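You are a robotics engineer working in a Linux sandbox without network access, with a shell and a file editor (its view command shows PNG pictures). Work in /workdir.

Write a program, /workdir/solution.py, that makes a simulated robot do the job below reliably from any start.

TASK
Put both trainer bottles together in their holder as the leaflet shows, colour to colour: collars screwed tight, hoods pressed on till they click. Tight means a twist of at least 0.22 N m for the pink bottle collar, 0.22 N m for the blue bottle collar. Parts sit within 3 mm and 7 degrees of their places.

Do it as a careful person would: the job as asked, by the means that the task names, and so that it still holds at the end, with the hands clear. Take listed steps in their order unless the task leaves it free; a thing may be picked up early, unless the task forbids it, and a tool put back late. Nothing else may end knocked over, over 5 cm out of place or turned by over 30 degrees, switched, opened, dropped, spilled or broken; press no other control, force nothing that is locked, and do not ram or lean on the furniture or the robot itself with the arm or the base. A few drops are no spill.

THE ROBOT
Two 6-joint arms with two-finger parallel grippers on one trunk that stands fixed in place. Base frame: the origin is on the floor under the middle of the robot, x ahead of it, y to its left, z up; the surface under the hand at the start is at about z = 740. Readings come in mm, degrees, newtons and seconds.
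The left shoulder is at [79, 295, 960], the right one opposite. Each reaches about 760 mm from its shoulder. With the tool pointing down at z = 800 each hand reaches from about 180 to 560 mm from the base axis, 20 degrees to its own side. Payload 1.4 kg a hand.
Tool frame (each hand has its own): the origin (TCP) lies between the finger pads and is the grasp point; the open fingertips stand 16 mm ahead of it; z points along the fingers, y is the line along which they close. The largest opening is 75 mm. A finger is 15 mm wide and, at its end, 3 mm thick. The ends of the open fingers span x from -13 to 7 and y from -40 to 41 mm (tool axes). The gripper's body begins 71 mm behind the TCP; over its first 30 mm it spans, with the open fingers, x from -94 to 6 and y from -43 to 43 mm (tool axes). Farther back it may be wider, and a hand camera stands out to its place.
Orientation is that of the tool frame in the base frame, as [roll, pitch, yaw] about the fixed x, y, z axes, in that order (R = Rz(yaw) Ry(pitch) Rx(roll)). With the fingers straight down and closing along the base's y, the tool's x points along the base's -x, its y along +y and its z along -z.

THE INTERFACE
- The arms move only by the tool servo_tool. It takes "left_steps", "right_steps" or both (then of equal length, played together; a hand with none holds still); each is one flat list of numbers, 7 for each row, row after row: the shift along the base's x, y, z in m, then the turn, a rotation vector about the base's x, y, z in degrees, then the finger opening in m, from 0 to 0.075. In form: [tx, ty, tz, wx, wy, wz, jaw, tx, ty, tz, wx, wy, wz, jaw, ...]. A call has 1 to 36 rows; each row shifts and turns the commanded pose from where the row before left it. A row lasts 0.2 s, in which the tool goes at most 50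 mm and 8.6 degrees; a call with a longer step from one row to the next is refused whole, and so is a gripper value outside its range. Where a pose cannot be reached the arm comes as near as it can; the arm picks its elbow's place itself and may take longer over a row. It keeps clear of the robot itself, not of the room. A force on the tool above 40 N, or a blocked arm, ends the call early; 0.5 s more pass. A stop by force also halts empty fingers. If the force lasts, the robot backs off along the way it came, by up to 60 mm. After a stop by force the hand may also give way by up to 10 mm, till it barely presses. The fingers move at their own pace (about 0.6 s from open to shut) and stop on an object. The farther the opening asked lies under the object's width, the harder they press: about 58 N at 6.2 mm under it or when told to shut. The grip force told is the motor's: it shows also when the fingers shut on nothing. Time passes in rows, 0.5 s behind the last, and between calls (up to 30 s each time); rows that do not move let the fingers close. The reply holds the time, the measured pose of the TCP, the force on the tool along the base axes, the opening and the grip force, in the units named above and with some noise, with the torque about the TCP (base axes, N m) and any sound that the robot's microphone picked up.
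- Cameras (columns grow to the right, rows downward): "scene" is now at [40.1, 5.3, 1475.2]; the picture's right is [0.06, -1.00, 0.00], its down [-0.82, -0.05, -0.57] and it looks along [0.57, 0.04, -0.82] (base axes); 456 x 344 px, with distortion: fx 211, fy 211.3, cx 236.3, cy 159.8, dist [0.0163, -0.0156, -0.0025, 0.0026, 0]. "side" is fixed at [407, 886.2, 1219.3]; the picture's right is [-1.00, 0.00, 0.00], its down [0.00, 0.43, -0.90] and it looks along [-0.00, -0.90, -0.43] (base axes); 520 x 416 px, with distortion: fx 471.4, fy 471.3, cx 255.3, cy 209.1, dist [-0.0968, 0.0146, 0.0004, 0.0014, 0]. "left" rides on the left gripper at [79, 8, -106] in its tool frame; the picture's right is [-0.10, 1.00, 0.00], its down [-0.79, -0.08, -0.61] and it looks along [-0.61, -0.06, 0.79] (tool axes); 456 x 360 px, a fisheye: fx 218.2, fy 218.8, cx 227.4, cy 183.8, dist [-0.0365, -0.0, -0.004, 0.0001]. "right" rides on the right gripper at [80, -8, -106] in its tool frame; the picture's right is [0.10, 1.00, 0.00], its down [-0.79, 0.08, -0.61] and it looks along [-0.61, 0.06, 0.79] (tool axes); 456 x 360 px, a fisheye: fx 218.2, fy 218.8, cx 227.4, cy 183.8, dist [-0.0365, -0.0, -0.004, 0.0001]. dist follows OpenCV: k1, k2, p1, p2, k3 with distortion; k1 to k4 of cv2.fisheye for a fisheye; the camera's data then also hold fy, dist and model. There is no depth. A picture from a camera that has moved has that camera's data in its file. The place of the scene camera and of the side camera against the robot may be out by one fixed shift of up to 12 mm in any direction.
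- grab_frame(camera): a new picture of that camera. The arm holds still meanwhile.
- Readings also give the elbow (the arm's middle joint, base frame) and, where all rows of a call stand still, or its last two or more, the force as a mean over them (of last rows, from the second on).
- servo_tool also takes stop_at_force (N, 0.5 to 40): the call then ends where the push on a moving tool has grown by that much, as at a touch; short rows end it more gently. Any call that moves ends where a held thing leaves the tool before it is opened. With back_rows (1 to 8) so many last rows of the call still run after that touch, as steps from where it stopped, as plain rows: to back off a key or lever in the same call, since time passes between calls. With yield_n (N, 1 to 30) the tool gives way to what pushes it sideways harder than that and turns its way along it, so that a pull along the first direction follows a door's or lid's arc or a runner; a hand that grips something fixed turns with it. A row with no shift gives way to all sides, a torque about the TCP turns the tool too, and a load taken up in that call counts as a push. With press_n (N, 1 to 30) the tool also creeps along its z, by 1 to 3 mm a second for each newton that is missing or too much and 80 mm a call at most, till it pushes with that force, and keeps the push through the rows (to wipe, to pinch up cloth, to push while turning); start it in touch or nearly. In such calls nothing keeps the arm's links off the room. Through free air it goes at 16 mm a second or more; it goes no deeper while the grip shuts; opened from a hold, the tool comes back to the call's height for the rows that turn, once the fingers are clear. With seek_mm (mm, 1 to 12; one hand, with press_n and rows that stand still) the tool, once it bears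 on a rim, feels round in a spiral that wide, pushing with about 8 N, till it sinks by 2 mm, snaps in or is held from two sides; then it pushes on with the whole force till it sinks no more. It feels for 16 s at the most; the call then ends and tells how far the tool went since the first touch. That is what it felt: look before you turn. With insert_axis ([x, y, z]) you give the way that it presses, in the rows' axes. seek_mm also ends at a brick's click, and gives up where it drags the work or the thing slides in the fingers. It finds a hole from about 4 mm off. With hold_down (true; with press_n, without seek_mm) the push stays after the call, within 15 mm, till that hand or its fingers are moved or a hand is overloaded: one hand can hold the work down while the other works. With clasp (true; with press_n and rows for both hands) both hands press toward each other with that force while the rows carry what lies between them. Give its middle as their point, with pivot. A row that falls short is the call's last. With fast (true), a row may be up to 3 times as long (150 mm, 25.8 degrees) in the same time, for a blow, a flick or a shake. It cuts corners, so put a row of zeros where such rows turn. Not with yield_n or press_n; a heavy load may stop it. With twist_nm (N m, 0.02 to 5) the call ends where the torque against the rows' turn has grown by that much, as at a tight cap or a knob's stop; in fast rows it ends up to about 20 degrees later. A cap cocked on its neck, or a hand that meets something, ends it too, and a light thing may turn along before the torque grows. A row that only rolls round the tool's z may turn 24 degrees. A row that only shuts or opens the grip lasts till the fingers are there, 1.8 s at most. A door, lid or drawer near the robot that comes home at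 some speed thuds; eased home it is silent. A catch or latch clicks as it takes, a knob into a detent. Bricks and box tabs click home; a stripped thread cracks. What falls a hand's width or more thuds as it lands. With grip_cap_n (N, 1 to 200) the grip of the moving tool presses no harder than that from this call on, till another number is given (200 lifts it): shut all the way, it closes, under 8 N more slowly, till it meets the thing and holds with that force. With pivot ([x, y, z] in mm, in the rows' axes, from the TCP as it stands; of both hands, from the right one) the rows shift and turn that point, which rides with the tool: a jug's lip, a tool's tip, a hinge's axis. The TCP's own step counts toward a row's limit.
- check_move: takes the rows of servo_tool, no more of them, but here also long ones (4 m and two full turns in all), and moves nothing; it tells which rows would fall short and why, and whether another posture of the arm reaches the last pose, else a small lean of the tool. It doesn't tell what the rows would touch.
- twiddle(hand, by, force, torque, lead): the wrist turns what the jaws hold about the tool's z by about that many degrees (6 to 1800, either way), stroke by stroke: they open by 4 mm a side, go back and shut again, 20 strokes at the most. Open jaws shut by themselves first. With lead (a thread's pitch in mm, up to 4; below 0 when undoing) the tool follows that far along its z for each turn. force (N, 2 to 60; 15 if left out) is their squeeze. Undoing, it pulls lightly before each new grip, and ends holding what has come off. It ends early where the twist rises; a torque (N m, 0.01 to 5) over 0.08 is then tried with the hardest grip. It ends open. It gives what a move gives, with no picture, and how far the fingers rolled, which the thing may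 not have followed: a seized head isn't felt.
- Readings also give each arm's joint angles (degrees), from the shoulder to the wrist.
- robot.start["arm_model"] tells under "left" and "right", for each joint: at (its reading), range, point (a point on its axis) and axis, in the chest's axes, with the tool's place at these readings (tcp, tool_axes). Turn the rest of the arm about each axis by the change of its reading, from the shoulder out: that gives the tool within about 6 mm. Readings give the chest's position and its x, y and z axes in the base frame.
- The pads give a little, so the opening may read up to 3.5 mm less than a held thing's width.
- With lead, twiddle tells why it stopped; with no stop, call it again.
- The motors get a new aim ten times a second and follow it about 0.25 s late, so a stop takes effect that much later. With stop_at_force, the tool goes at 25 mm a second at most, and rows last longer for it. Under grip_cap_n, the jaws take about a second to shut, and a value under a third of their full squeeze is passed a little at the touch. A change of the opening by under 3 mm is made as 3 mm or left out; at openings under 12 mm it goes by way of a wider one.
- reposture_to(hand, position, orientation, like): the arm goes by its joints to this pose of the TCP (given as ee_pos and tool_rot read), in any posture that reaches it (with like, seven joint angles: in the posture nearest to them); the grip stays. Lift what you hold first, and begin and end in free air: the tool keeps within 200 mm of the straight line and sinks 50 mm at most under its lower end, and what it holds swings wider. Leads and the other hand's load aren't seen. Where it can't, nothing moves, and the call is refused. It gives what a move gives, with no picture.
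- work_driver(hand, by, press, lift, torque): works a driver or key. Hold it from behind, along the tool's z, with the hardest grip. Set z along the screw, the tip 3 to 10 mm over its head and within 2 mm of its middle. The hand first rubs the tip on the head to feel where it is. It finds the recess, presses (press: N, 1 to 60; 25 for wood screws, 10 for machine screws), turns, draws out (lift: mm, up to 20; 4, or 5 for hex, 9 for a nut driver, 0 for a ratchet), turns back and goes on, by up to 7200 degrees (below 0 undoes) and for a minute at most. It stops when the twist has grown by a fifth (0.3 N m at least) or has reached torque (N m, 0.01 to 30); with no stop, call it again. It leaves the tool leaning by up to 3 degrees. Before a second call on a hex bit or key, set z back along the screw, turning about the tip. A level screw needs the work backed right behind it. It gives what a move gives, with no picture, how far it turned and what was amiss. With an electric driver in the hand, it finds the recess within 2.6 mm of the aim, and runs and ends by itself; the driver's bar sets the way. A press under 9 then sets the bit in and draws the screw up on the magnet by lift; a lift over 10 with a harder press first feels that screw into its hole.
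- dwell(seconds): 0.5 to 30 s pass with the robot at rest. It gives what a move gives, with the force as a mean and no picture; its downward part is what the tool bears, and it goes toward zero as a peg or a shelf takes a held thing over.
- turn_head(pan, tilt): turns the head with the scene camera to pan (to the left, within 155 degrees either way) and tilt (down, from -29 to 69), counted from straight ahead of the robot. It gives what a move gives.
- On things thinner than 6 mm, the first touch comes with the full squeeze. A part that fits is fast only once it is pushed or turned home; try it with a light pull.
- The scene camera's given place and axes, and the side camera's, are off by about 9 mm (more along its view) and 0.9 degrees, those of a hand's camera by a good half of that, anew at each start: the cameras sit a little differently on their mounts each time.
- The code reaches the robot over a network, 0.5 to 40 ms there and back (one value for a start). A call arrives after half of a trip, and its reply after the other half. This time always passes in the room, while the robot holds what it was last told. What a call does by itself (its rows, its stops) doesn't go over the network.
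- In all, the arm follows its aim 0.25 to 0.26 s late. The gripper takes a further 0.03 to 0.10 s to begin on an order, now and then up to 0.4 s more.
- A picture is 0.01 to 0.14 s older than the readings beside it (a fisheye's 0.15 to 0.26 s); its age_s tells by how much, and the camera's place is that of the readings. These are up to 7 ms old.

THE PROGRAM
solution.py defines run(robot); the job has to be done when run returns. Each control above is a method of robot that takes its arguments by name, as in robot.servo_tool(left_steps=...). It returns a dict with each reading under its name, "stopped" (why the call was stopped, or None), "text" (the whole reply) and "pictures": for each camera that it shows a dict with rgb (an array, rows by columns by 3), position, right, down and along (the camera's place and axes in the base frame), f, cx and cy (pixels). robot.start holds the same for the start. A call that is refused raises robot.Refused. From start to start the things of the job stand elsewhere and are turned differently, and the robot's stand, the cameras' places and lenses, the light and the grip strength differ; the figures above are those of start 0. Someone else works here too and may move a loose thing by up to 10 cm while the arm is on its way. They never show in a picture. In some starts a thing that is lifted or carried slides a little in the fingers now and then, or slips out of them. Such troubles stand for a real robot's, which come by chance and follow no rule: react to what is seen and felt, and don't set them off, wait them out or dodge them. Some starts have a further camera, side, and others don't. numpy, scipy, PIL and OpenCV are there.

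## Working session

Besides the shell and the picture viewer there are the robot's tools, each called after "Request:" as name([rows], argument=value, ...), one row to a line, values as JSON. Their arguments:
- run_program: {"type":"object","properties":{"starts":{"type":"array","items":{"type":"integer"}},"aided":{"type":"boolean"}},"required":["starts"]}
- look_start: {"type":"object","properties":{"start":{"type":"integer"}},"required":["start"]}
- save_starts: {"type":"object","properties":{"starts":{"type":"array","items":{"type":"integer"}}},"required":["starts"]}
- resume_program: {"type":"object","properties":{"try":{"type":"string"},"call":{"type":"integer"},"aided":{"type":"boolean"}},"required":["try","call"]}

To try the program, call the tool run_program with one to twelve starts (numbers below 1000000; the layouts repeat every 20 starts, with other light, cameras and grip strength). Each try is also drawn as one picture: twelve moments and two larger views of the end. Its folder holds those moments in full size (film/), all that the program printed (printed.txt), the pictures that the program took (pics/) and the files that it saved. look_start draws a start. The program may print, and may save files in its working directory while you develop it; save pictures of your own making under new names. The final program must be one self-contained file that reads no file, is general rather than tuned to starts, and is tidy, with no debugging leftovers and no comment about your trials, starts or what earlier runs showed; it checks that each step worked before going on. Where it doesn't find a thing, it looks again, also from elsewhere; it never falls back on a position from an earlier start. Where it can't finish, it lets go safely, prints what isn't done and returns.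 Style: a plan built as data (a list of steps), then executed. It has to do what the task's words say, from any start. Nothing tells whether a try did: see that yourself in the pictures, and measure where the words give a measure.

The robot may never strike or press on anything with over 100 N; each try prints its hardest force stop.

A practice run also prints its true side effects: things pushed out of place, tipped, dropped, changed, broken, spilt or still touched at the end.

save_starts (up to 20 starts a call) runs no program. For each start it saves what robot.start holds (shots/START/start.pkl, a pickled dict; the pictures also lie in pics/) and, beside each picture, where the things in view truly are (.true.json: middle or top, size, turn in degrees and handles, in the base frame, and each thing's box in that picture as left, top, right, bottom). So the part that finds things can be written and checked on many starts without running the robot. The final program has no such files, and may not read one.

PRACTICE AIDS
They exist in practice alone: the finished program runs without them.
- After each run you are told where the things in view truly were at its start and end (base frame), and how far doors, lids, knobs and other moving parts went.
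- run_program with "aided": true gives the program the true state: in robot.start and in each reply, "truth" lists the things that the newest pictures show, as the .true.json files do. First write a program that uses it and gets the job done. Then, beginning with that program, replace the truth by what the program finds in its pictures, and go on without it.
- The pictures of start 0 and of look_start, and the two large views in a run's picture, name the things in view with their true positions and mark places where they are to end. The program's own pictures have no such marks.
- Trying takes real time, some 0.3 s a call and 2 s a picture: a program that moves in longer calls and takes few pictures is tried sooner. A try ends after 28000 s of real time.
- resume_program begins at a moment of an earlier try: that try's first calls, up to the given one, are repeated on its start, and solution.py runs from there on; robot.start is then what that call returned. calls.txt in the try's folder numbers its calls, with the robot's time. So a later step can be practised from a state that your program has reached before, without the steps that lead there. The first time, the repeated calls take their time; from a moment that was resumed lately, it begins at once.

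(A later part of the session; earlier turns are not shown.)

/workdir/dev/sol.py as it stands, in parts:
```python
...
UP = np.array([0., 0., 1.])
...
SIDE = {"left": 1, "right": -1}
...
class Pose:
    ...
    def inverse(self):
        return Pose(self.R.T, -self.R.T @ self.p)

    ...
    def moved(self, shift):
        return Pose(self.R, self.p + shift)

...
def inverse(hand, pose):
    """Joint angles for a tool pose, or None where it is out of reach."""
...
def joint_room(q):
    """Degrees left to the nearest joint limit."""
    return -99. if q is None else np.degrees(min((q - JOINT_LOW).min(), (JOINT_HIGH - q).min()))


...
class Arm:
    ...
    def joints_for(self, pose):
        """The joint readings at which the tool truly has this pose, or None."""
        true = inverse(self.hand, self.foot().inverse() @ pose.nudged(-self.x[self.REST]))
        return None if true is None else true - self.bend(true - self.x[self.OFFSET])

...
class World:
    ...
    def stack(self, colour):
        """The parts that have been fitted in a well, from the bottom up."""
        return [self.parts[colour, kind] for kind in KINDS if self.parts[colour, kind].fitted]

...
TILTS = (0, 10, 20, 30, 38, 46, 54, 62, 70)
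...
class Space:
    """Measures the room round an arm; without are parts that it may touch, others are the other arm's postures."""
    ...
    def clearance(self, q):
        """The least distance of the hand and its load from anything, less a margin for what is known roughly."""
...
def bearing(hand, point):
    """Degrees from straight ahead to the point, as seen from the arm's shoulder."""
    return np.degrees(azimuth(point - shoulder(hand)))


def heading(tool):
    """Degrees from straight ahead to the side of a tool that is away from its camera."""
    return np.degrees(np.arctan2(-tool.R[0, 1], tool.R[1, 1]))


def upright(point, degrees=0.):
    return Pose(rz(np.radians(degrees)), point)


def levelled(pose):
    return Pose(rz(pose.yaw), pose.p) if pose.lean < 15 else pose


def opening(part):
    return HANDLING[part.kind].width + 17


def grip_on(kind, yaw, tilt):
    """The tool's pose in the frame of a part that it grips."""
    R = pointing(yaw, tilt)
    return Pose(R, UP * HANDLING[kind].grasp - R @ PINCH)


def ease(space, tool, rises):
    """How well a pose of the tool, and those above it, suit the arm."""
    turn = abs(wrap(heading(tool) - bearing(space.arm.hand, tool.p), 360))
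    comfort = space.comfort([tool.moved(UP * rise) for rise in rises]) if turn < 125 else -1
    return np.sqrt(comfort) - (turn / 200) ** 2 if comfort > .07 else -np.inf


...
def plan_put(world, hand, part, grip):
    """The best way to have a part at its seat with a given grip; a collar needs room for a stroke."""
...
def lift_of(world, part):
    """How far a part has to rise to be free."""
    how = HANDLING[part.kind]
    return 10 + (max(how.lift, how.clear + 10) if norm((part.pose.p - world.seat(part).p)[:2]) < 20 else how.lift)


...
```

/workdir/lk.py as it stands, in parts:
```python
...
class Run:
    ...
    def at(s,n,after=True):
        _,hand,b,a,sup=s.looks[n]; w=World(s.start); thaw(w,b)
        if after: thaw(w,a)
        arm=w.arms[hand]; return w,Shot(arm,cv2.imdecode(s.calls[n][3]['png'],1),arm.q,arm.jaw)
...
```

```bash
cd /workdir; sed -n '/===== fit pink teat/,$p' runs/015_start72/out.txt | head -40 | cut -c1-260; echo; sed -n '/===== fit blue teat/,$p' runs/015_start83/out.txt | grep -v "^      " | head -60 | cut -c1-260; cat lk.py
```

```text
===== fit pink teat call 150 t=147.7 cpu=15
  look 152 l pwe10 pbo9 pri9 pst10 pte10 pco10 pho9 bwe10 
  look 154 l pwe10 pbo9 pri9 pst9 pte10 pco10 pho9 bwe10 
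  look 156 l pwe10 pbo9 pri10 pte9 pco10 pho10 bwe10 
   fingers left 16 200 n158 z 789.0 lag [-0.8 -2.3 -1.9] [-0.3 -0.5  0.2] F [-1.1, 0.2, 0.8] T [-0.01, 0.01, -0.03] w 15.9 g 0.1
   fingers left 8 None n159 z 789.0 lag [-0.8 -2.2 -1.9] [-0.2 -0.4  0. ] F [-1.1, 0.3, 2.0] T [-0.03, 0.0, -0.04] w 9.0 g 7.1
  look 161 l pwe10 pbo9 pri9 pst10 pte9 pco9 pho9 bwe10  | held teat 0.91 in [12.3 -0.1 42.5] lean 3.4 off [-57.9 275.6 -66.2] true [-64. 274.] z[795.0, 836.0] t1
   sunk to 788.6 n169 z 788.9 lag [-0.  -1.9 -2.5] [-0.4 -0.8  0. ] F [-1.3, 1.0, 3.4] T [0.02, -0.06, -0.04] w 9.0 g 6.6
   fingers left 28 None n170 z 786.8 lag [ 0.3 -2.2 -0.4] [-0.3 -0.7 -0.3] F [1.0, 0.5, -0.2] T [0.01, 0.04, 0.02] w 27.8 g 0.1
  FAIL fit pink teat no way to the seat of the pink teat with this grip
#### state fail_fit_pink_teat_170 call 170 t=172.9
  RECOVER 170
      pink well [506.5  48.6 740.8] lean 0.7 yaw 13 true [511.1  55.8 754. ] [740.0, 768.0] 160.0 0
      pink bottle [506.3  49.4 748. ] lean 0.2 yaw -6 true [512.  57. 804.] [748.0, 860.0] -118.0 0
      pink ring [507.4  48.8 837.1] lean 0.3 yaw -20 true [512.  57. 812.] [781.0, 844.0] 161.0 0
      pink straw [506.8  49.6 774.3] lean 0.5 yaw -59 true [511.  57. 824.] [775.0, 872.0] -149.0 0
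      pink teat [450.5 326.  743.9] lean 2.0 yaw -1 true [452. 332. 764.] [744.0, 784.0] -99.0 0
      pink collar [385.4 283.8 744.3] lean 0.1 yaw 0 true [387. 289. 756.] [744.0, 769.0] -96.0 0
      pink hood [395.3 386.4 743.3] lean 1.2 yaw -27 true [397. 392. 766.] [744.0, 788.0] -96.0 0
      blue well [384.5  94.2 741.1] lean 0.1 yaw -3 true [388.9 100.2 754. ] [740.0, 768.0] 160.0 0
      blue bottle [383.9  94.5 747.9] lean 0.5 yaw 41 true [389. 100. 804.] [748.0, 860.0] -110.0 0
      blue ring [ 485.7 -304.   802.5] lean 0.1 yaw 80 true [ 496. -296.  777.] [746.0, 809.0] -99.0 0
      blue straw [ 398.5 -332.3  743.9] lean 0.7 yaw -1 true [ 410. -326.  793.] [744.0, 842.0] -99.0 0
      blue teat [ 435.7 -221.1  744.1] lean 1.1 yaw -1 true [ 445. -215.  764.] [744.0, 784.0] -99.0 0
      blue collar [ 385.1 -161.5  745. ] lean 0.3 yaw 3 true [ 394. -156.  756.] [744.0, 769.0] -99.0 0
      blue hood [ 364.8 -262.2  743.3] lean 1.3 yaw -1 true [ 376. -257.  766.] [744.0, 788.0] -99.0 0
===== fit pink teat call 191 t=195.1 cpu=18
  look 193 l pwe10 pbo9 pri10 pte9 pco10 pho9 
  look 195 l pwe10 pbo9 pri9 pte10 pco10 pho9 
  look 197 l pwe10 pbo8 pte9 pco9 pho9 
   fingers left 16 200 n199 z 787.0 lag [ 0.7 -2.  -1.6] [-0.4 -0.3 -0.4] F [-1.5, -0.5, -0.2] T [0.02, -0.03, -0.04] w 15.9 g 0.0
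   fingers left 8 None n200 z 787.0 lag [ 0.7 -2.  -1.6] [-0.4 -0.3 -0.4] F [0.0, -0.8, 0.4] T [0.01, 0.0, -0.02] w 8.7 g 6.1
  look 202 l pwe10 pbo9 pri10 pte9 pco9 pho9  | held teat 0.90 in [11.  -0.8 40.3] lean 3.2 off [-54.5 276.9 -62.7] true [-60. 276.] z[798.0, 839.0] t1
   sunk to 785.7 n210 z 786.6 lag [ 1.  -1.6 -3.5] [-0.1 -0.5  0. ] F [-2.9, 0.1, 4.0] T [-0.02, -0.1, 0.0] w 8.7 g 5.6
   fingers left 28 None n211 z 785.1 lag [ 1.6 -1.8 -2. ] [-0.1 -0.7  0. ] F [-1.7, 0.3, 1.5] T [0.0, 0.0, 0.04] w 27.8 g 0.0
  FAIL fit pink teat no way to the seat of the pink teat with this grip
#### state fail_fit_pink_teat_211 call 211 t=222.7
  RECOVER 211
      pink well [506.5  48.7 741. ] lean 0.4 yaw 13 true [511.1  55.8 754. ] [740.0, 768.0] 160.0 0
      pink bottle [506.3  49.3 748. ] lean 0.1 yaw -6 true [512.  57. 804.] [748.0, 860.0] -118.0 0

===== fit blue teat call 178 t=164.9 cpu=18
  look 180 r bwe9 bbo8 bri9 bst4 bte10 bco9 bho8 
  look 182 r bwe8 bbo9 bri10 bst2 bte10 bco9 bho10 
  look 184 r bwe8 bbo9 bri10 bte10 bco10 bho10 
   fingers right 16 200 n185 z 789.4 lag [ 0.   0.4 -3.7] [-0.1 -0.7 -0.6] F [-0.3, -0.3, 1.2] T [-0.03, -0.03, 0.05] w 15.7 g 0.0
   fingers right 8 None n186 z 789.4 lag [ 0.   0.  -3.7] [-0.1 -0.7 -0.5] F [-0.4, 0.1, 2.2] T [-0.02, 0.05, 0.04] w 8.6 g 6.2
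  look 188 r bwe9 bbo8 bri9 bst3 bte9 bco9 bho9  | held teat 0.93 in [12.5  0.1 42.9] lean 3.2 off [ -13.2 -279.7  -66.8] true [ -13. -279.] z[795.0, 835.0] t0
   sunk to 788.7 n196 z 789.4 lag [ 0.7  0.8 -2.5] [ 0.1 -0.6 -0.2] F [-1.0, -0.1, 4.2] T [-0.02, -0.03, 0.0] w 8.6 g 6.3
   fingers right 28 None n197 z 787.9 lag [ 1.3  1.2 -0.9] [ 0.2 -0.9 -0.2] F [-3.0, -1.2, 1.0] T [0.0, 0.02, -0.01] w 27.5 g 0.0
  FAIL fit blue teat no way to the seat of the blue teat with this grip
#### state fail_fit_blue_teat_197 call 197 t=190.7
  RECOVER 197
===== fit blue teat call 218 t=213.2 cpu=22
  look 220 r bwe8 bbo9 bri8 bst4 bte0 bco9 bho7 
  FAIL fit blue teat the blue teat is not where it was
#### state fail_fit_blue_teat_221 call 221 t=219.1
  RECOVER 221
===== fit blue teat call 241 t=239.4 cpu=24
  look 243 r bwe8 bri10 bte9 bco10 bho6 
  look 245 r bwe9 bri9 bte10 bco9 bho6 
  look 247 r bwe9 bte8 bco9 bho6 
   fingers right 16 200 n248 z 788.9 lag [ 1.2  1.6 -1.4] [ 0.1 -0.7 -0.1] F [-1.4, 0.2, 0.2] T [0.02, 0.01, -0.03] w 15.7 g 0.1
   fingers right 8 None n249 z 788.3 lag [ 1.   0.6 -0.8] [ 0.2 -0.7 -0.2] F [-2.9, -0.2, 1.1] T [0.02, -0.04, 0.0] w 8.4 g 6.8
  look 251 r bwe8 bri10 bte9 bco10 bho6  | held teat 0.89 in [12.   0.  41.4] lean 3.6 off [ -16.1 -349.5  -64.9] true [ -15. -349.] z[795.0, 835.0] t0
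   sunk to 787.2 n260 z 787.6 lag [ 3.3  1.3 -1.5] [ 0.1 -1.4  0. ] F [-2.6, 0.3, 8.9] T [0.06, 0.08, 0.03] w 8.4 g 5.9
   fingers right 28 None n261 z 786.6 lag [ 1.1  1.3 -0.8] [ 0.2 -0.5  0.1] F [0.0, -0.1, 2.0] T [0.01, -0.01, -0.02] w 28.4 g 0.1
  FAIL fit blue teat no way to the seat of the blue teat with this grip
#### state fail_fit_blue_teat_261 call 261 t=267.6
import sys,pickle; sys.path.insert(0,'/workdir/dev')
from tools import *
import re
src=open('/workdir/dev/hooks.py').read()
exec(src[:src.index('class Dev')])
def load(f):
    out=[]
    if not os.path.exists(f): return out
    with open(f,'rb') as h:
        while 1:
            try: out.append(pickle.load(h))
            except EOFError: return out
class Run:
    def __init__(s,d):
        s.d=d; s.calls={c[0]:c for c in load(d+'/calls.pkl')}; s.looks={l[0]:l for l in load(d+'/looks.pkl')}
        n=int(re.search(r'start(\d+)',d).group(1))
        s.start=pickle.load(open(d+'/start.pkl','rb')) if os.path.exists(d+'/start.pkl') else pickle.load(open(f'/workdir/shots/{n}/start.pkl','rb'))
    def at(s,n,after=True):
        _,hand,b,a,sup=s.looks[n]; w=World(s.start); thaw(w,b)
        if after: thaw(w,a)
        arm=w.arms[hand]; return w,Shot(arm,cv2.imdecode(s.calls[n][3]['png'],1),arm.q,arm.jaw)
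if __name__=='__main__':
    ims=[];runs={}
    for a in sys.argv[1:]:
        d,n=a.split(':'); r=runs.get(d) or runs.setdefault(d,Run('/workdir/runs/'+d)); raw=n.endswith('r'); n=int(n.rstrip('r')); w,s=r.at(n)
        im=np.ascontiguousarray(cv2.resize(s.rgb[:,:,::-1],None,fx=2,fy=2,interpolation=cv2.INTER_CUBIC)[::-1,::-1] if raw else overlay(w,s,2)); cv2.putText(im,a,(5,20),0,.7,(0,0,255),2); ims.append(im)
    grid(ims,2)
```

```bash
cd /workdir; cat > /tmp/a.py <<'EOF'
import sys; sys.path.insert(0,'/workdir'); sys.argv=['x']
from lk import *
for d,n,c in (('015_start72',161,'pink'),('015_start83',188,'blue')):
    r=Run('runs/'+d); w,s=r.at(n); part=w.parts[c,'teat']; hand=part.arm.hand
    grip=part.place.inverse(); print(grip.p,grip.R,heading(grip))
    seat=w.seat(part); print(seat.p)
    below=[p for p in w.stack(c) if p.kind!='ring']
    space=Space(w,hand,opening(part),without=[part,*below],others=[],loaded=False)
    for spin in bearing(hand,seat.p)-heading(grip)+np.arange(120,-121,-20.):
        tool=upright(seat.p,spin)@grip
        qs=[space.arm.joints_for(tool.moved(UP*z)) for z in (0,25,30)]
        print(round(spin),[round(joint_room(q),1) for q in qs],[None if q is None else round(space.clearance(q),1) for q in qs],None if qs[0] is None else np.degrees(qs[0]))
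EOF
python3 /tmp/a.py
```

```text
[-0.   0.  44.3] [[-1.   0.   0.3]
 [ 0.   1.  -0. ]
 [-0.3  0.  -1. ]] -0.6543091223245711
[506.6  49.2 862.2]
91 [-99.0, -99.0, -99.0] [None, None, None] None
71 [-99.0, -99.0, -99.0] [None, None, None] None
51 [-99.0, -99.0, -99.0] [None, None, None] None
31 [-99.0, -99.0, -99.0] [None, None, None] None
11 [-99.0, -99.0, -99.0] [None, None, None] None
-9 [np.float64(3.1), -99.0, -99.0] [np.float64(46.9), None, None] [-28.4  61.3  28.1  76.6  -5.2 -16.6]
-29 [np.float64(5.6), -99.0, -99.0] [np.float64(46.9), None, None] [-28.2  60.   30.6  74.4   0.4   2.8]
-49 [np.float64(3.3), -99.0, -99.0] [np.float64(46.9), None, None] [-28.   61.2  28.3  76.5   6.   22.2]
-69 [-99.0, -99.0, -99.0] [None, None, None] None
-89 [-99.0, -99.0, -99.0] [None, None, None] None
-109 [-99.0, -99.0, -99.0] [None, None, None] None
-129 [-99.0, -99.0, -99.0] [None, None, None] None
-149 [-99.0, -99.0, -99.0] [None, None, None] None
[-0.4  0.1 44.7] [[-0.9 -0.2  0.3]
 [-0.2  1.   0. ]
 [-0.3 -0.  -1. ]] 10.837488869412436
[450.6  26.6 862.6]
149 [-99.0, -99.0, -99.0] [None, None, None] None
129 [-99.0, -99.0, -99.0] [None, None, None] None
109 [-99.0, -99.0, -99.0] [None, None, None] None
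89 [np.float64(-1.9), -99.0, -99.0] [np.float64(46.9), None, None] [ 39.5  63.1  23.1  80.3 -13.6 -60.6]
69 [np.float64(9.4), -99.0, -99.0] [np.float64(46.9), None, None] [ 39.7  57.4  34.4  70.2  -9.6 -40.3]
49 [np.float64(13.9), np.float64(0.0), np.float64(-6.7)] [np.float64(46.9), np.float64(71.8), np.float64(76.7)] [ 39.9  55.1  38.9  65.3  -4.5 -20.5]
29 [np.float64(14.9), np.float64(1.9), np.float64(-3.0)] [np.float64(46.9), np.float64(71.8), np.float64(76.8)] [40.2 54.6 39.9 64.   1.3 -1.1]
9 [np.float64(12.6), np.float64(-3.3), -99.0] [np.float64(46.9), np.float64(71.9), None] [40.4 55.8 37.6 66.2  7.  18.4]
-11 [np.float64(6.2), -99.0, -99.0] [np.float64(46.9), None, None] [40.6 59.1 31.2 72.4 12.  38.1]
-31 [-99.0, -99.0, -99.0] [None, None, None] None
-51 [-99.0, -99.0, -99.0] [None, None, None] None
-71 [-99.0, -99.0, -99.0] [None, None, None] None
-91 [-99.0, -99.0, -99.0] [None, None, None] None
```

```bash
cd /workdir; cat > /tmp/a.py <<'EOF'
import sys; sys.path.insert(0,'/workdir'); sys.argv=['x']
from lk import *
for d,n,c in (('015_start72',152,'pink'),('015_start83',180,'blue')):
    r=Run('runs/'+d); w,s=r.at(n); part=w.parts[c,'teat']
    start=levelled(part.pose); rises=(0,25,lift_of(w,part))
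    for hand in SIDE:
        space=Space(w,hand,opening(part),without=[part],others=[])
        for tilt in TILTS:
            merit, yaw = max((ease(space, start @ grip_on(part.kind, yaw, tilt), rises), yaw) for yaw in range(-180,180,10))
            print(hand,tilt,round(merit,2),yaw,round(plan_put(w,hand,part,grip_on(part.kind,yaw,tilt)).merit,2), round(-(abs(tilt-15)/60)**1.5,2))
EOF
python3 /tmp/a.py
```

```text
left 0 1.0 0 -inf -0.12
left 10 1.0 0 -inf -0.02
left 20 1.0 0 0.92 -0.02
left 30 1.0 0 1.0 -0.12
left 38 1.0 0 1.0 -0.24
left 46 1.0 0 1.0 -0.37
left 54 1.0 10 1.0 -0.52
left 62 -inf 170 0.99 -0.69
left 70 -inf 170 0.99 -0.88
right 0 -inf 170 -inf -0.12
right 10 -inf 170 -inf -0.02
right 20 -inf 170 -inf -0.02
right 30 -inf 170 0.96 -0.12
right 38 -inf 170 1.0 -0.24
right 46 -inf 170 1.0 -0.37
right 54 -inf 170 1.0 -0.52
right 62 -inf 170 1.0 -0.69
right 70 -inf 170 1.0 -0.88
left 0 -inf 170 0.18 -0.12
left 10 -inf 170 -inf -0.02
left 20 -inf 170 1.0 -0.02
left 30 -inf 170 1.0 -0.12
left 38 -inf 170 1.0 -0.24
left 46 0.27 -50 1.0 -0.37
left 54 1.0 -50 1.0 -0.52
left 62 -inf 170 0.99 -0.69
left 70 -inf 170 0.98 -0.88
right 0 1.0 10 -inf -0.12
right 10 1.0 10 -inf -0.02
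right 20 1.0 10 1.0 -0.02
right 30 1.0 10 1.0 -0.12
right 38 1.0 10 1.0 -0.24
right 46 1.0 10 1.0 -0.37
right 54 1.0 20 1.0 -0.52
right 62 -inf 170 1.0 -0.69
right 70 -inf 170 1.0 -0.88
```

```bash
cd /workdir; for s in 73 75 76 78 79 80 81; do echo "=== $s"; grep -B8 "FAIL tighten.*not where\|FAIL retighten.*not where" runs/015_start$s/out.txt | grep "look\|FAIL" | cut -c1-150; done
```

```text
=== 73
  look 287 l pwe7 pbo7 pri9 pte9 pco8 pho10 bwe9 bbo8 bri10 bte9 bco8 bho10 
  look 299 l pwe9 pbo6 bwe8 bbo2 bri9 bte9 bco9 bho10 
  FAIL tighten blue collar the blue bottle is not where it was
  look 326 l pwe8 pbo6 bwe9 bbo3 bri9 bte9 bco9 bho10 
  FAIL tighten blue collar the blue bottle is not where it was
=== 75
  look 457 l pwe9 pbo8 bwe8 bbo7 bri9 bco10 bho8 
  look 469 l pwe9 pbo7 bwe6 bbo6 bri9 bco10 bho9 
  look 471 l pwe7 pbo8 bwe7 bbo3 bri9 bco9 bho10 
  FAIL tighten blue collar the blue bottle is not where it was
  look 498 l pwe8 pbo8 bwe8 bbo6 bri9 bco10 bho10 
  look 500 l pwe8 pbo8 bwe6 bbo4 bri9 bco9 bho10 
  FAIL tighten blue collar the blue bottle is not where it was
=== 76
  look 394 l pwe8 pbo8 pri9 pco9 pho8 bri8 bte9 bco10 
  look 396 l pwe9 pbo8 pri9 pco9 pho6 bri9 bte10 bco9 
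  look 407 l pwe7 pbo3 pri9 pco10 pho10 bwe9 bbo8 bte9 bco0 bho9 
  FAIL tighten pink collar the pink bottle is not where it was
=== 78
  look 331 r pwe8 pbo6 pri10 pte8 pco9 bwe8 bbo8 
  look 343 r pwe7 pbo5 pri9 pte8 pco9 bbo7 
  look 345 r pwe6 pbo4 pri9 pte8 pco7 bbo8 
  FAIL tighten pink collar the pink bottle is not where it was
  look 384 r pwe8 pbo8 pri10 pte9 pco6 bwe9 bbo9 bri10 bte10 
  look 398 r pwe6 pbo6 pri9 pte8 pco9 bbo7 
  look 400 r pwe7 pbo3 pri9 pte8 pco9 bbo8 
  FAIL tighten pink collar the pink bottle is not where it was
  look 428 r pwe6 pbo5 pri9 pte8 pco9 bbo8 
  look 430 r pwe7 pbo2 pri9 pte8 pco9 bbo7 
  FAIL tighten pink collar the pink bottle is not where it was
=== 79
  look 277 r pwe9 pbo8 pte8 pho10 bwe7 bbo8 bri10 bte9 bco9 
  look 288 l pwe8 pbo6 bwe7 bbo3 bri7 bte9 bco8 bho10 
  look 291 l pwe9 pbo6 bwe6 bbo4 bri8 bte9 bco8 bho10 
  FAIL tighten blue collar the blue bottle is not where it was
=== 80
  look 300 l pwe9 pbo8 pri10 pte8 pco7 bwe9 bbo8 bte10 bco10 
  look 312 l pwe7 pbo7 pri9 pte9 pco9 bwe6 bbo8 bco10 
  look 314 l pwe7 pbo1 pri10 pte9 pco9 bbo8 bco10 
  FAIL tighten pink collar the pink bottle is not where it was
=== 81
  look 482 r pwe9 pbo9 pco9 bwe10 bbo8 bri8 bte6 bco4 
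  look 493 r pwe10 pbo8 pco10 bwe9 bbo5 bri10 bte7 bco10 
  look 495 r pwe9 pbo8 pco10 bwe7 bbo2 bri8 bte6 bco10 
  FAIL tighten blue collar the blue bottle is not where it was
  look 522 r pwe10 pbo8 pco10 bwe9 bbo6 bri10 bte7 bco10 
  look 524 r pwe9 pbo8 pco10 bwe6 bbo2 bri9 bte8 bco10 
  FAIL tighten blue collar the blue bottle is not where it was
```

```bash
cd /workdir; python3 lk.py 015_start73:299 015_start78:400 015_start80:314 015_start81:495
```

```text
(no output)
```

View /workdir/v/a.png

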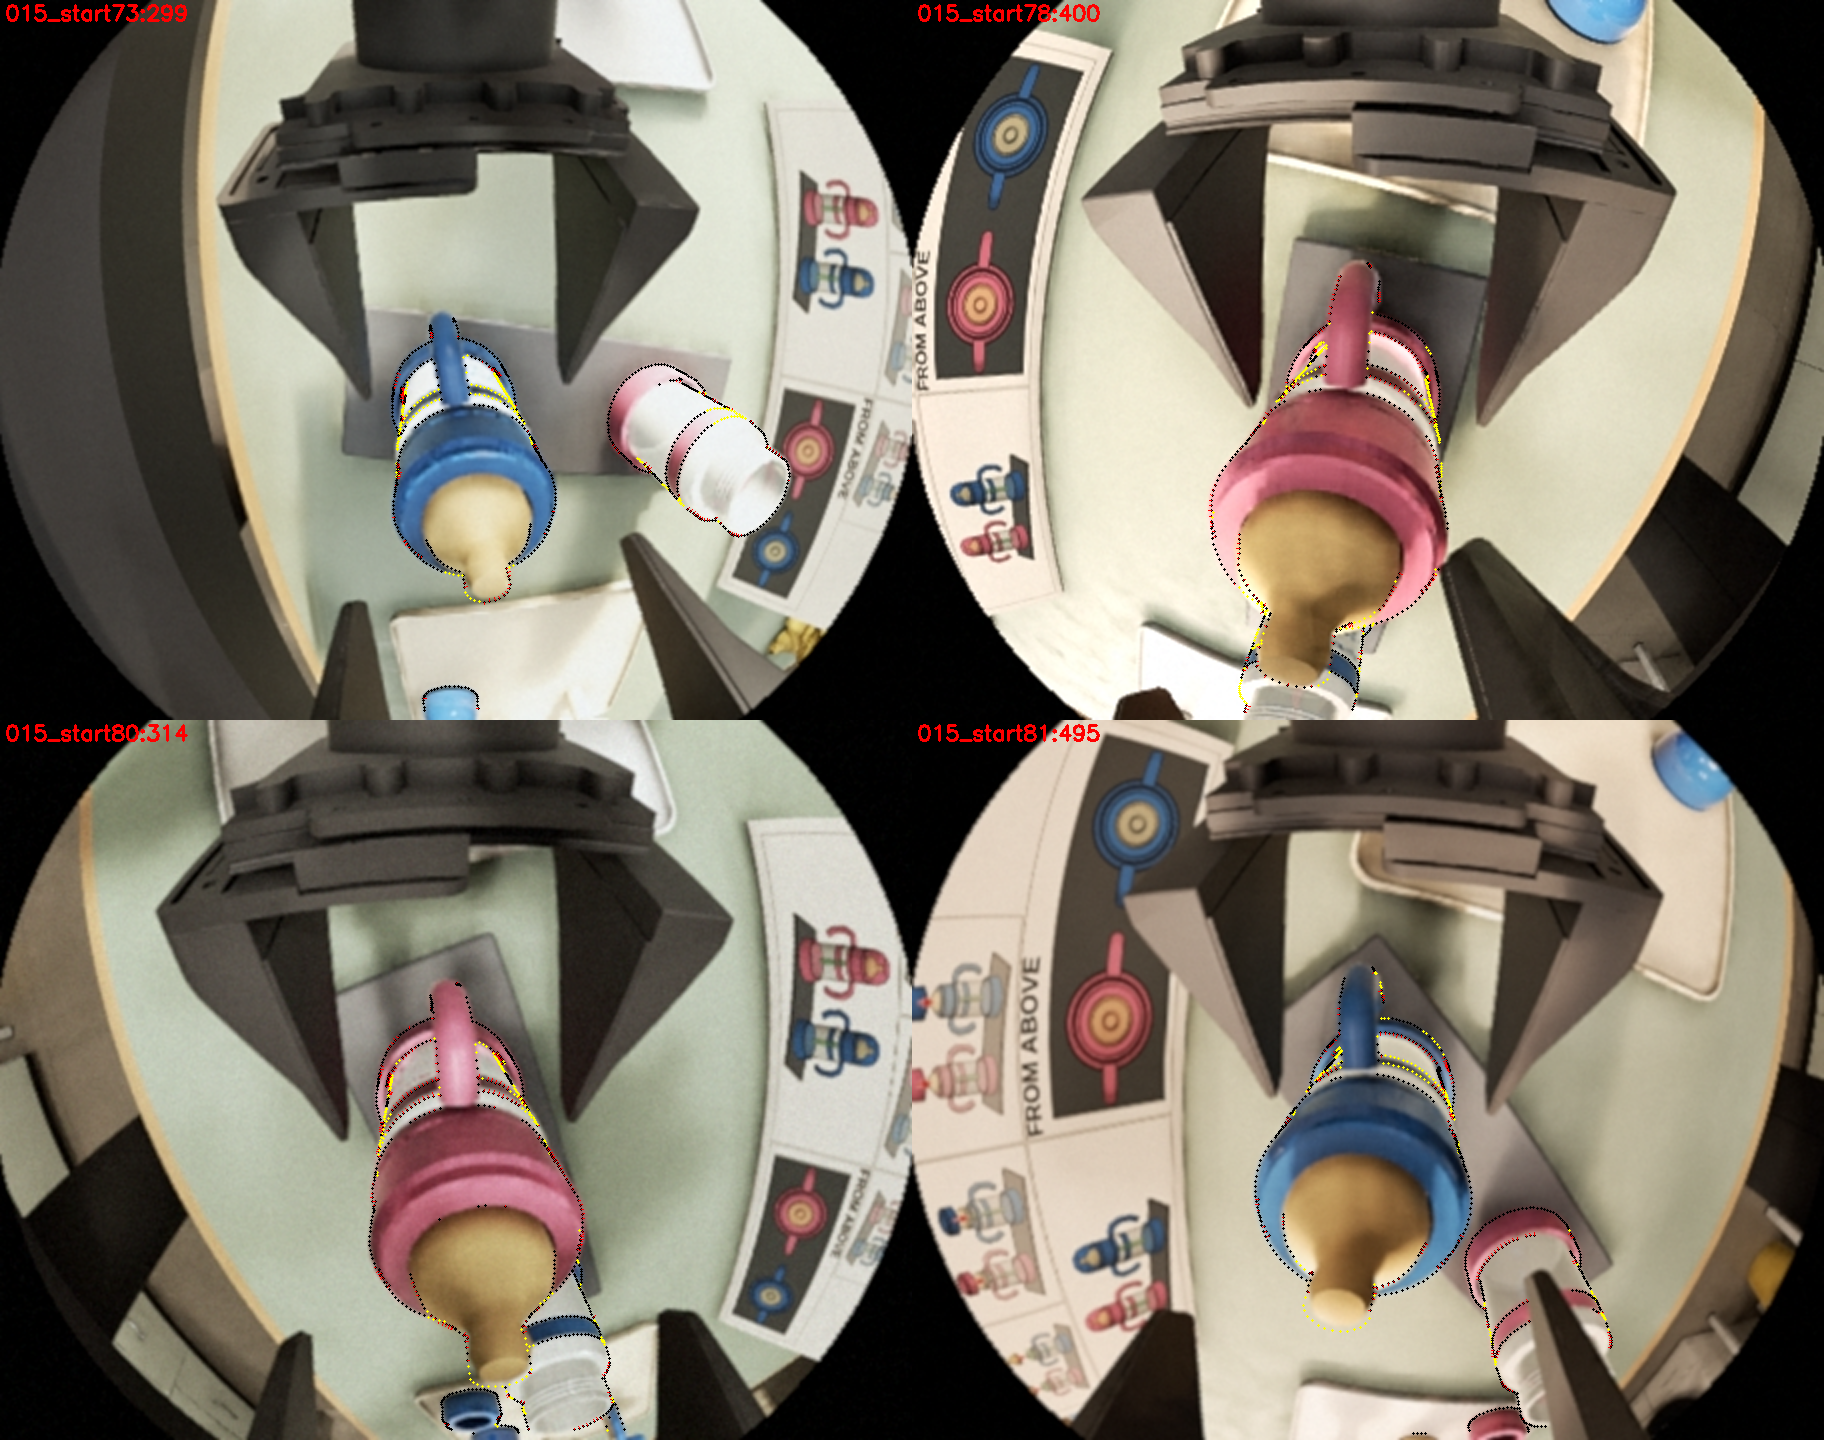

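```bash
cd /workdir; sed -n '/===== fit blue collar/,$p' runs/015_start77/out.txt | grep -v "^      \|fingers" | head -70 | cut -c1-250
```

```text
===== fit blue collar call 173 t=174.2 cpu=23
  look 175 r bwe9 bco9 bho8 
  look 177 r bco8 bho7 
  look 179 r bco7 bho9 
  look 184 r bwe10 bco9 bho7  | held collar 0.94 in [ 1.9  0.1 23.8] lean 0.4 off [ -93.  -149.4  -46.9] true [ -91. -149.] z[796.0, 821.0] t0
  look 186 l pwe10 pbo8 bwe10 bbo8 bri9 bst0 bte10  | held collar -1.00 in [ 1.9  0.1 23.8] lean 0.3 off [ -92.7 -150.1  -46.8] true [ -91. -149.] z[796.0, 821.0] t0
  look 188 r pwe9 pbo8 bwe5 bbo4 bri9 bst0 bte10 bco9  | held collar 0.94 in [ 2.2  0.1 23.3] lean 0.7 off [-0.5 -0.6 77.9] true [-1.  1.] z[920.0, 946.0] t1
  look 189 r pwe9 pbo8 bwe5 bbo2 bri8 bst0 bte10 bco9  | held collar 0.94 in [ 2.2  0.1 23.3] lean 0.8 off [-0.4 -0.6 77.9] true [-1.  1.] z[920.0, 946.0] t1
  look 191 r pwe9 pbo8 pco9 bwe5 bbo5 bri8 bst0 bte7 bco9  | held collar 0.94 in [ 2.3  0.  23.3] lean 0.3 off [-0.1 -0.9 63.3] true [-1.  1.] z[906.0, 931.0] t0
  look 192 l pwe9 pbo8 bwe10 bbo8 bri9 bst0 bte9 bco9  | held collar 0.92 in [ 2.   0.  23.6] lean 0.2 off [ 0.  -0.5 62.4] true [-1.  1.] z[906.0, 931.0] t0
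  look 194 r pwe9 pbo8 pco10 bwe4 bbo7 bri9 bst0 bte3 bco8  | held collar 0.76 in [ 2.   0.  23.6] lean 0.3 off [ 0.5  0.2 35. ] true [0. 1.] z[878.0, 904.0] t1
  look 195 l pwe9 pbo8 bwe10 bbo8 bri9 bst0 bte6 bco9  | held collar 0.94 in [ 2.   0.  23.6] lean 0.3 off [ 0.5  0.3 34.8] true [0. 1.] z[878.0, 904.0] t1
  look 197 r pwe9 pbo7 pco10 bwe4 bbo7 bri9 bte1 bco8  | held collar 0.76 in [ 2.   0.  23.6] lean 0.3 off [-0.3 -0.3 25.3] true [-1.  1.] z[869.0, 895.0] t1
  look 198 l pwe9 pbo8 bwe10 bbo8 bri9 bte5 bco9  | held collar 0.89 in [ 2.   0.  23.6] lean 0.4 off [-0.2 -0.3 25.4] true [-1.  1.] z[869.0, 895.0] t1
   STOP 201 stopped in row 3 (right hand): the force on the tool changed by as much as was asked; the commanded pose now lies on the row's line, as far along as the tool got
   TEXT 201 ["stopped in row 3 (right hand): the force on the tool changed by as much as was asked; the commanded pose now lies on the row's line, as far along as the tool got"]
   STOP 202 stopped in row 4 (right hand): the force on the tool changed by as much as was asked; the commanded pose now lies on the row's line, as far along as the tool got
   TEXT 202 ["stopped in row 4 (right hand): the force on the tool changed by as much as was asked; the commanded pose now lies on the row's line, as far along as the tool got"]
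   sunk to 872.2 n202 z 876.2 lag [ 0.8  1.3 -1.4] [0.3 0.3 0.1] F [-2.7, -2.7, -0.7] T [-0.02, -0.04, 0.01] w 51.2 g 20.2
  look 203 l pwe10 pbo8 bwe10 bbo8 bri9 bte8 bco7  | held collar 0.71 in [ 1.7  0.  24.1] lean 0.3 off [-0.5 -0.2  7.5] true [0. 0.] z[851.0, 877.0] t0
  look 204 r pwe9 pbo7 bwe5 bbo8 bri9 bte6 bco9  | held collar 0.85 in [ 1.9  0.  23.9] lean 0.2 off [-0.1 -0.8  7.5] true [0. 0.] z[851.0, 877.0] t0
   twisted 150 n205 z 874.6 lag [ 0.5 -1.1 -3.3] [-0.8 -0.3 -0.7] F [3.2, 1.5, 4.4] T [-0.1, 0.02, 0.07] w 51.2 g 20.0
     T  we [376.1 -63.6 754. ] y-41 t0 bo [376. -64. 804.] y-103 t0 ri [377. -63. 812.] y-91 t0 st [377. -63. 824.] y-88 t0 te [376. -63. 881.] y-114 t0 co [376. -64. 863.] y168 t0
#### state fit_blue_collar call 207 t=210.4
===== screw_down blue collar call 207 t=210.4 cpu=26
  handles 88.9
     T  we [376.1 -63.6 754. ] y-41 t0 bo [376. -64. 804.] y-103 t0 ri [377. -63. 812.] y-91 t0 te [376. -63. 881.] y-114 t0 co [376. -64. 863.] y168 t0
  look 213 r pwe9 pbo8 bwe6 bbo5 bri9 bte6 bco10 
  look 215 r pwe9 pbo8 bwe6 bbo3 bri9 bte6 bco10 
  look 217 r pwe9 pbo9 bwe7 bbo3 bri9 bte8 bco10 
   twisted 150 n219 z 871.4 lag [-1.2 -0.1 -3.1] [-0.5  0.2 -0.4] F [0.2, 1.3, 5.2] T [-0.09, -0.06, -0.02] w 50.8 g 34.5
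  handles 26.8
     T  we [376.1 -63.6 754. ] y-41 t0 bo [377. -63. 804.] y-164 t0 ri [377. -63. 812.] y-153 t0 te [377. -62. 881.] y-176 t0 co [377. -63. 862.] y19 t0
  look 225 r pwe10 pbo9 bwe6 bbo7 bri9 bte9 bco9 
   twisted 150 n229 z 873.2 lag [-0.7  0.6 -3.2] [-0.1  0.  -0.5] F [-0.5, 0.2, 1.5] T [-0.05, -0.01, 0.0] w 50.8 g 32.9
  handles 131.4
     T  we [376.1 -63.6 754. ] y-41 t0 bo [376. -63. 804.] y120 t0 ri [376. -63. 812.] y132 t0 te [376. -63. 881.] y108 t0 co [376. -63. 862.] y-130 t0
  look 235 r pwe9 pbo9 bwe7 bbo4 bri10 bte8 bco9 
   twisted 150 n240 z 872.0 lag [-0.9  0.4 -3.5] [-0.3  0.1 -0.5] F [-2.8, -1.1, 0.7] T [0.0, -0.04, 0.0] w 50.2 g 33.9
  handles 26.9
     T  we [376.1 -63.6 754. ] y-41 t0 bo [376. -64. 804.] y17 t0 ri [376. -64. 812.] y28 t0 te [376. -63. 881.] y5 t0 co [376. -64. 861.] y81 t0
  look 246 r pwe9 pbo9 bwe7 bbo3 bri9 bte9 bco9 
   twisted 150 n250 z 871.5 lag [-2.3  0.4 -3.8] [-0.6  0.2 -0.6] F [1.7, 1.5, 3.8] T [-0.06, -0.03, 0.07] w 50.2 g 34.7
  handles 102.5
     T  we [376.1 -63.6 754. ] y-41 t0 bo [377. -63. 804.] y-88 t0 ri [377. -63. 812.] y-77 t0 te [377. -63. 881.] y-99 t0 co [377. -63. 861.] y-69 t0
  look 256 r pwe9 pbo9 bwe7 bbo3 bri10 bte8 bco9 
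   twisted 150 n260 z 871.0 lag [-1.7  0.4 -3.9] [-0.4 -0.1 -0.3] F [-3.2, -0.7, 0.6] T [0.08, 0.0, 0.05] w 50.8 g 35.1
  handles 138.4
     T  we [376.1 -63.6 754. ] y-41 t0 bo [376. -64. 804.] y129 t0 ri [377. -64. 812.] y138 t0 te [376. -63. 881.] y119 t0 co [376. -64. 861.] y142 t0
  look 266 r pwe9 pbo9 bwe7 bbo5 bri8 bte9 bco8 
   twisted 150 n269 z 871.9 lag [-1.3  0.4 -4.2] [-0.5 -0.  -0.5] F [-0.5, -0.2, 0.6] T [0.03, -0.02, 0.07] w 50.8 g 35.3
  handles 174.3
     T  we [376.1 -63.6 754. ] y-41 t0 bo [376. -63. 804.] y-15 t0 ri [377. -64. 812.] y-6 t0 te [376. -64. 881.] y-25 t0 co [376. -63. 861.] y-7 t0
  look 275 r pwe10 pbo9 bwe6 bbo7 bri10 bte9 bco9 
   twisted 150 n279 z 872.7 lag [-1.6  0.6 -4.5] [-0.3 -0.1 -0.5] F [1.0, 1.0, 0.5] T [-0.06, -0.04, 0.06] w 50.8 g 35.1
  handles 25.5
     T  we [376.1 -63.6 754. ] y-41 t0 bo [376. -63. 804.] y-164 t0 ri [376. -63. 812.] y-154 t0 te [376. -63. 881.] y-173 t0 co [376. -63. 861.] y-156 t0
  look 285 r pwe10 pbo9 bwe6 bbo5 bri9 bte9 bco9 
   twisted 150 n290 z 873.3 lag [-2.5  1.  -4.9] [-0.5  0.  -0.4] F [-1.2, -0.4, 0.5] T [-0.04, -0.01, 0.07] w 50.2 g 34.5
  handles 63.3
     T  we [376.1 -63.6 754. ] y-41 t0 bo [377. -63. 804.] y54 t0 ri [377. -63. 812.] y64 t0 te [377. -63. 881.] y44 t0 co [377. -63. 861.] y54 t0
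  look 296 r pwe9 pbo9 bwe7 bbo6 bri10 bte9 bco9 
   twisted 150 n301 z 872.9 lag [-1.8  0.7 -4.2] [-0.8 -0.2 -0.4] F [1.3, 2.3, 1.1] T [0.02, 0.01, 0.02] w 50.2 g 30.8
  handles 93.9
     T  we [376.1 -63.6 754. ] y-41 t0 bo [377. -63. 804.] y-96 t0 ri [377. -63. 812.] y-86 t0 te [377. -63. 881.] y-105 t0 co [377. -63. 861.] y-96 t0
  FAIL screw_down blue collar the blue collar does not go down its thread
#### state fail_screw_down_blue_collar_305 call 305 t=370.9
  RECOVER 305
===== screw_down blue collar call 326 t=396.3 cpu=39
  handles 94.4
```

```bash
cd /workdir; sed -n '/===== fit pink collar/,$p' runs/015_start82/out.txt | grep -v "^      \|fingers" | head -80 | cut -c1-250
```

```text
===== fit pink collar call 251 t=223.4 cpu=24
  look 254 r pco9 pho10 bwe10 bbo8 
  look 256 r pco8 pho10 bwe10 bbo7 
  look 258 r pco9 pho9 bwe10 bbo7 
  look 263 r pco9 pho2 bwe10 bbo2  | held collar 0.94 in [ 6.2  0.3 18.6] lean 2.0 off [-124.6  268.1  -45.6] true [-124.  268.] z[798.0, 823.0] t0
  look 265 l pwe10 pbo8 pri8 pst0 pte10 bwe9 bbo5  | held collar -1.00 in [ 6.2  0.3 18.6] lean 1.8 off [-123.5  269.4  -43.3] true [-123.  269.] z[799.0, 825.0] t0
  look 267 r pwe9 pbo8 pri9 pst0 pte9 pco8 bwe9 bbo8  | held collar 0.80 in [ 6.2  0.3 18.8] lean 1.8 off [-5.5 -4.2 71.4] true [-7. -2.] z[915.0, 940.0] t1
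  look 268 r pwe9 pbo8 pri9 pst1 pte9 pco8 bwe9 bbo8  | held collar 0.82 in [ 6.1  0.3 18.8] lean 1.7 off [-5.5 -4.1 71.4] true [-7. -2.] z[915.0, 940.0] t1
  look 270 r pwe9 pbo8 pri9 pst1 pte8 pco8 bwe8 bbo9  | held collar 0.83 in [ 6.1  0.4 18.9] lean 1.0 off [-0.4 -0.8 56.8] true [-1.  1.] z[899.0, 926.0] t1
  look 271 l pwe10 pbo9 pri9 pst0 pte10 pco10 bwe8 bbo4  | held collar 1.00 in [ 5.9  0.4 19.2] lean 0.9 off [-0.4 -0.4 56.6] true [-1.  1.] z[899.0, 926.0] t1
  look 273 r pwe9 pbo7 pri9 pst1 pte9 pco8 bwe9 bbo9  | held collar 0.80 in [ 6.   0.4 19.1] lean 0.2 off [-0.2 -0.3 58.2] true [-1.  1.] z[901.0, 928.0] t2
  look 274 l pwe10 pbo9 pri9 pst0 pte10 bwe8 bbo4  | held collar -1.00 in [ 6.   0.4 19.1] lean 0.2 off [-0.2 -0.3 58.2] true [-1.  1.] z[901.0, 928.0] t2
  look 276 r pwe9 pbo8 pri9 pst1 pte9 pco8 bwe9 bbo8  | held collar 0.78 in [ 6.   0.4 19.1] lean 0.3 off [-0.3 -0.4 58.1] true [-1.  1.] z[901.0, 928.0] t2
  look 277 l pwe10 pbo9 pri9 pst0 pte10 pco10 bwe8 bbo4  | held collar 1.00 in [ 6.   0.4 19.1] lean 0.2 off [-0.3 -0.3 58.1] true [-1.  1.] z[901.0, 928.0] t2
  look 279 r pwe9 pbo8 pri7 pst0 pte5 pco7 bwe9 bbo8  | held collar 0.73 in [ 6.   0.4 19.1] lean 0.3 off [-0.7 -0.4 29.9] true [-1.  1.] z[873.0, 900.0] t2
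  look 280 l pwe10 pbo8 pri8 pst0 pte8 pco10 bwe8 bbo4  | held collar 1.00 in [ 6.   0.4 19.1] lean 0.3 off [-0.7 -0.3 29.9] true [-1.  1.] z[873.0, 900.0] t2
  look 282 r pwe9 pbo8 pri7 pst0 pte5 pco8 bwe9 bbo9  | held collar 0.82 in [ 6.   0.5 19.1] lean 0.2 off [ 0.1 -0.  24.3] true [-1.  1.] z[868.0, 895.0] t2
  look 283 l pwe10 pbo8 pri8 pte6 pco10 bwe9 bbo4  | held collar 0.97 in [ 6.   0.5 19.1] lean 0.2 off [ 0.1 -0.1 24.4] true [-1.  1.] z[868.0, 895.0] t2
   STOP 285 stopped in row 3 (right hand): the force on the tool changed by as much as was asked; the commanded pose now lies on the row's line, as far along as the tool got
   TEXT 285 ["stopped in row 3 (right hand): the force on the tool changed by as much as was asked; the commanded pose now lies on the row's line, as far along as the tool got"]
   STOP 287 stopped in row 4 (right hand): the force on the tool changed by as much as was asked; the commanded pose now lies on the row's line, as far along as the tool got
   TEXT 287 ["stopped in row 4 (right hand): the force on the tool changed by as much as was asked; the commanded pose now lies on the row's line, as far along as the tool got"]
   sunk to 866.8 n287 z 869.9 lag [ 4.5  1.3 -2.4] [ 0.6 -1.2  0.2] F [-3.7, -1.1, -0.7] T [0.03, 0.04, 0.01] w 51.1 g 20.3
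  look 288 l pwe10 pbo9 pri9 pte9 pco7 bwe8 bbo4  | held collar 0.74 in [ 5.7  0.3 18.8] lean 1.2 off [-0.8  1.   7.7] true [-1.  0.] z[851.0, 877.0] t0
  look 289 r pwe9 pbo8 pri6 pte1 pco7 bwe9  | held collar 0.71 in [ 5.9  0.3 18.5] lean 0.3 off [ 0.  -0.9  7.4] true [-1.  0.] z[851.0, 877.0] t0
   twisted 120 n290 z 869.1 lag [-0.2  1.7 -6.6] [-1.2  0.8 -0.1] F [-4.0, -3.4, -0.3] T [-0.01, -0.05, 0.03] w 51.1 g 19.9
     T  we [543.4 -58.8 754. ] y101 t0 bo [543. -58. 804.] y41 t0 ri [542. -58. 812.] y163 t0 st [543. -58. 824.] y107 t0 te [543. -58. 881.] y121 t0 co [543. -58. 864.] y-172 t0
#### state fit_pink_collar call 292 t=269.6
===== screw_down pink collar call 292 t=269.6 cpu=27
  handles 162.9
     T  we [543.4 -58.8 754. ] y101 t0 bo [543. -58. 804.] y41 t0 ri [542. -58. 812.] y163 t0 te [543. -58. 881.] y121 t0 co [543. -58. 864.] y-172 t0
  look 298 r pwe6 pbo6 pri8 pte6 pco7 
  look 300 r pwe8 pbo7 pri9 pte8 pco10 
  look 302 r pwe6 pbo6 pri9 pte8 pco10 
   twisted 140 n305 z 869.2 lag [ 1.4  2.6 -7.6] [-0.7  1.1 -0.1] F [1.4, 3.2, 3.3] T [-0.09, 0.05, 0.0] w 51.1 g 31.1
  handles 65.8
     T  we [539.3 -60.  754. ] y100 t0 bo [539. -60. 804.] y-51 t0 ri [539. -61. 812.] y70 t0 te [539. -60. 881.] y27 t0 co [539. -60. 863.] y48 t0
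  look 311 r pwe2 pbo8 pri9 pte9 pco10 
   twisted 140 n314 z 868.5 lag [ 0.8  2.3 -6.9] [-0.8  1.  -0.3] F [-2.6, -3.4, 2.7] T [-0.04, 0.01, -0.01] w 50.4 g 34.0
  handles 173.1
     T  we [537.2 -62.2 754. ] y99 t0 bo [536. -62. 804.] y-131 t0 ri [535. -61. 812.] y-9 t0 te [536. -62. 881.] y-52 t0 co [536. -62. 863.] y-91 t0
  look 320 r pwe1 pbo9 pri9 pte8 pco10 
   twisted 140 n325 z 869.1 lag [ 2.9  3.6 -6.4] [-0.3  0.7 -0. ] F [-1.2, -1.1, 2.3] T [-0.05, -0.01, 0.06] w 50.8 g 34.3
  handles 56.7
     T  we [530.9 -65.5 754. ] y97 t0 bo [530. -66. 804.] y119 t0 ri [530. -65. 812.] y-119 t0 te [530. -65. 881.] y-163 t0 co [530. -66. 863.] y129 t0
  look 331 r pwe0 pbo2 pri9 pte0 pco5 
   twisted 140 n336 z 870.7 lag [ 4.4  6.6 -7. ] [ 0.3 -0.1 -0.8] F [-0.8, 0.1, 2.7] T [-0.1, 0.11, 0.02] w 51.1 g 31.1
  handles 9.6
     T  we [529.9 -65.5 754. ] y97 t0 bo [530. -66. 804.] y66 t0 ri [530. -66. 812.] y-171 t0 te [530. -66. 881.] y144 t0 co [530. -66. 862.] y-10 t0
  look 345 r pwe0 pbo1 pri0 pte0 pco0 
  look 348 r pwe1 pbo2 pri9 pst0 pte0 pco10 
  look 350 r pwe1 pbo3 pri9 pte0 pco10 
   twisted 140 n353 z 869.3 lag [ 2.6  3.9 -7.6] [-0.3  0.5 -0.4] F [-2.7, -3.2, 3.7] T [-0.04, 0.02, 0.02] w 50.4 g 35.5
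  FAIL screw_down pink collar the handles of the pink ring don't show
#### state fail_screw_down_pink_collar_360 call 360 t=378.0
  RECOVER 360
===== screw_down pink collar call 380 t=399.7 cpu=36
  handles 126.7
     T  we [528.8 -65.6 754. ] y96 t0 bo [528. -66. 804.] y5 t0 ri [528. -66. 812.] y128 t0 te [528. -65. 881.] y83 t0 co [528. -66. 861.] y-149 t0
  look 385 r pwe1 pbo2 pri1 pte0 pco1 
  FAIL screw_down pink collar the pink collar is not where it was
#### state fail_screw_down_pink_collar_386 call 386 t=411.9
  RECOVER 386
===== screw_down pink collar call 406 t=432.5 cpu=40
  handles 128.5
     T  we [528.8 -65.6 754. ] y96 t0 bo [528. -66. 804.] y5 t0 ri [528. -66. 812.] y128 t0 te [528. -65. 881.] y83 t0 co [528. -66. 861.] y-149 t0
  look 411 r pwe7 pbo2 pri6 pte0 pco0 
  FAIL screw_down pink collar the pink collar is not where it was
#### state fail_screw_down_pink_collar_412 call 412 t=445.3
```

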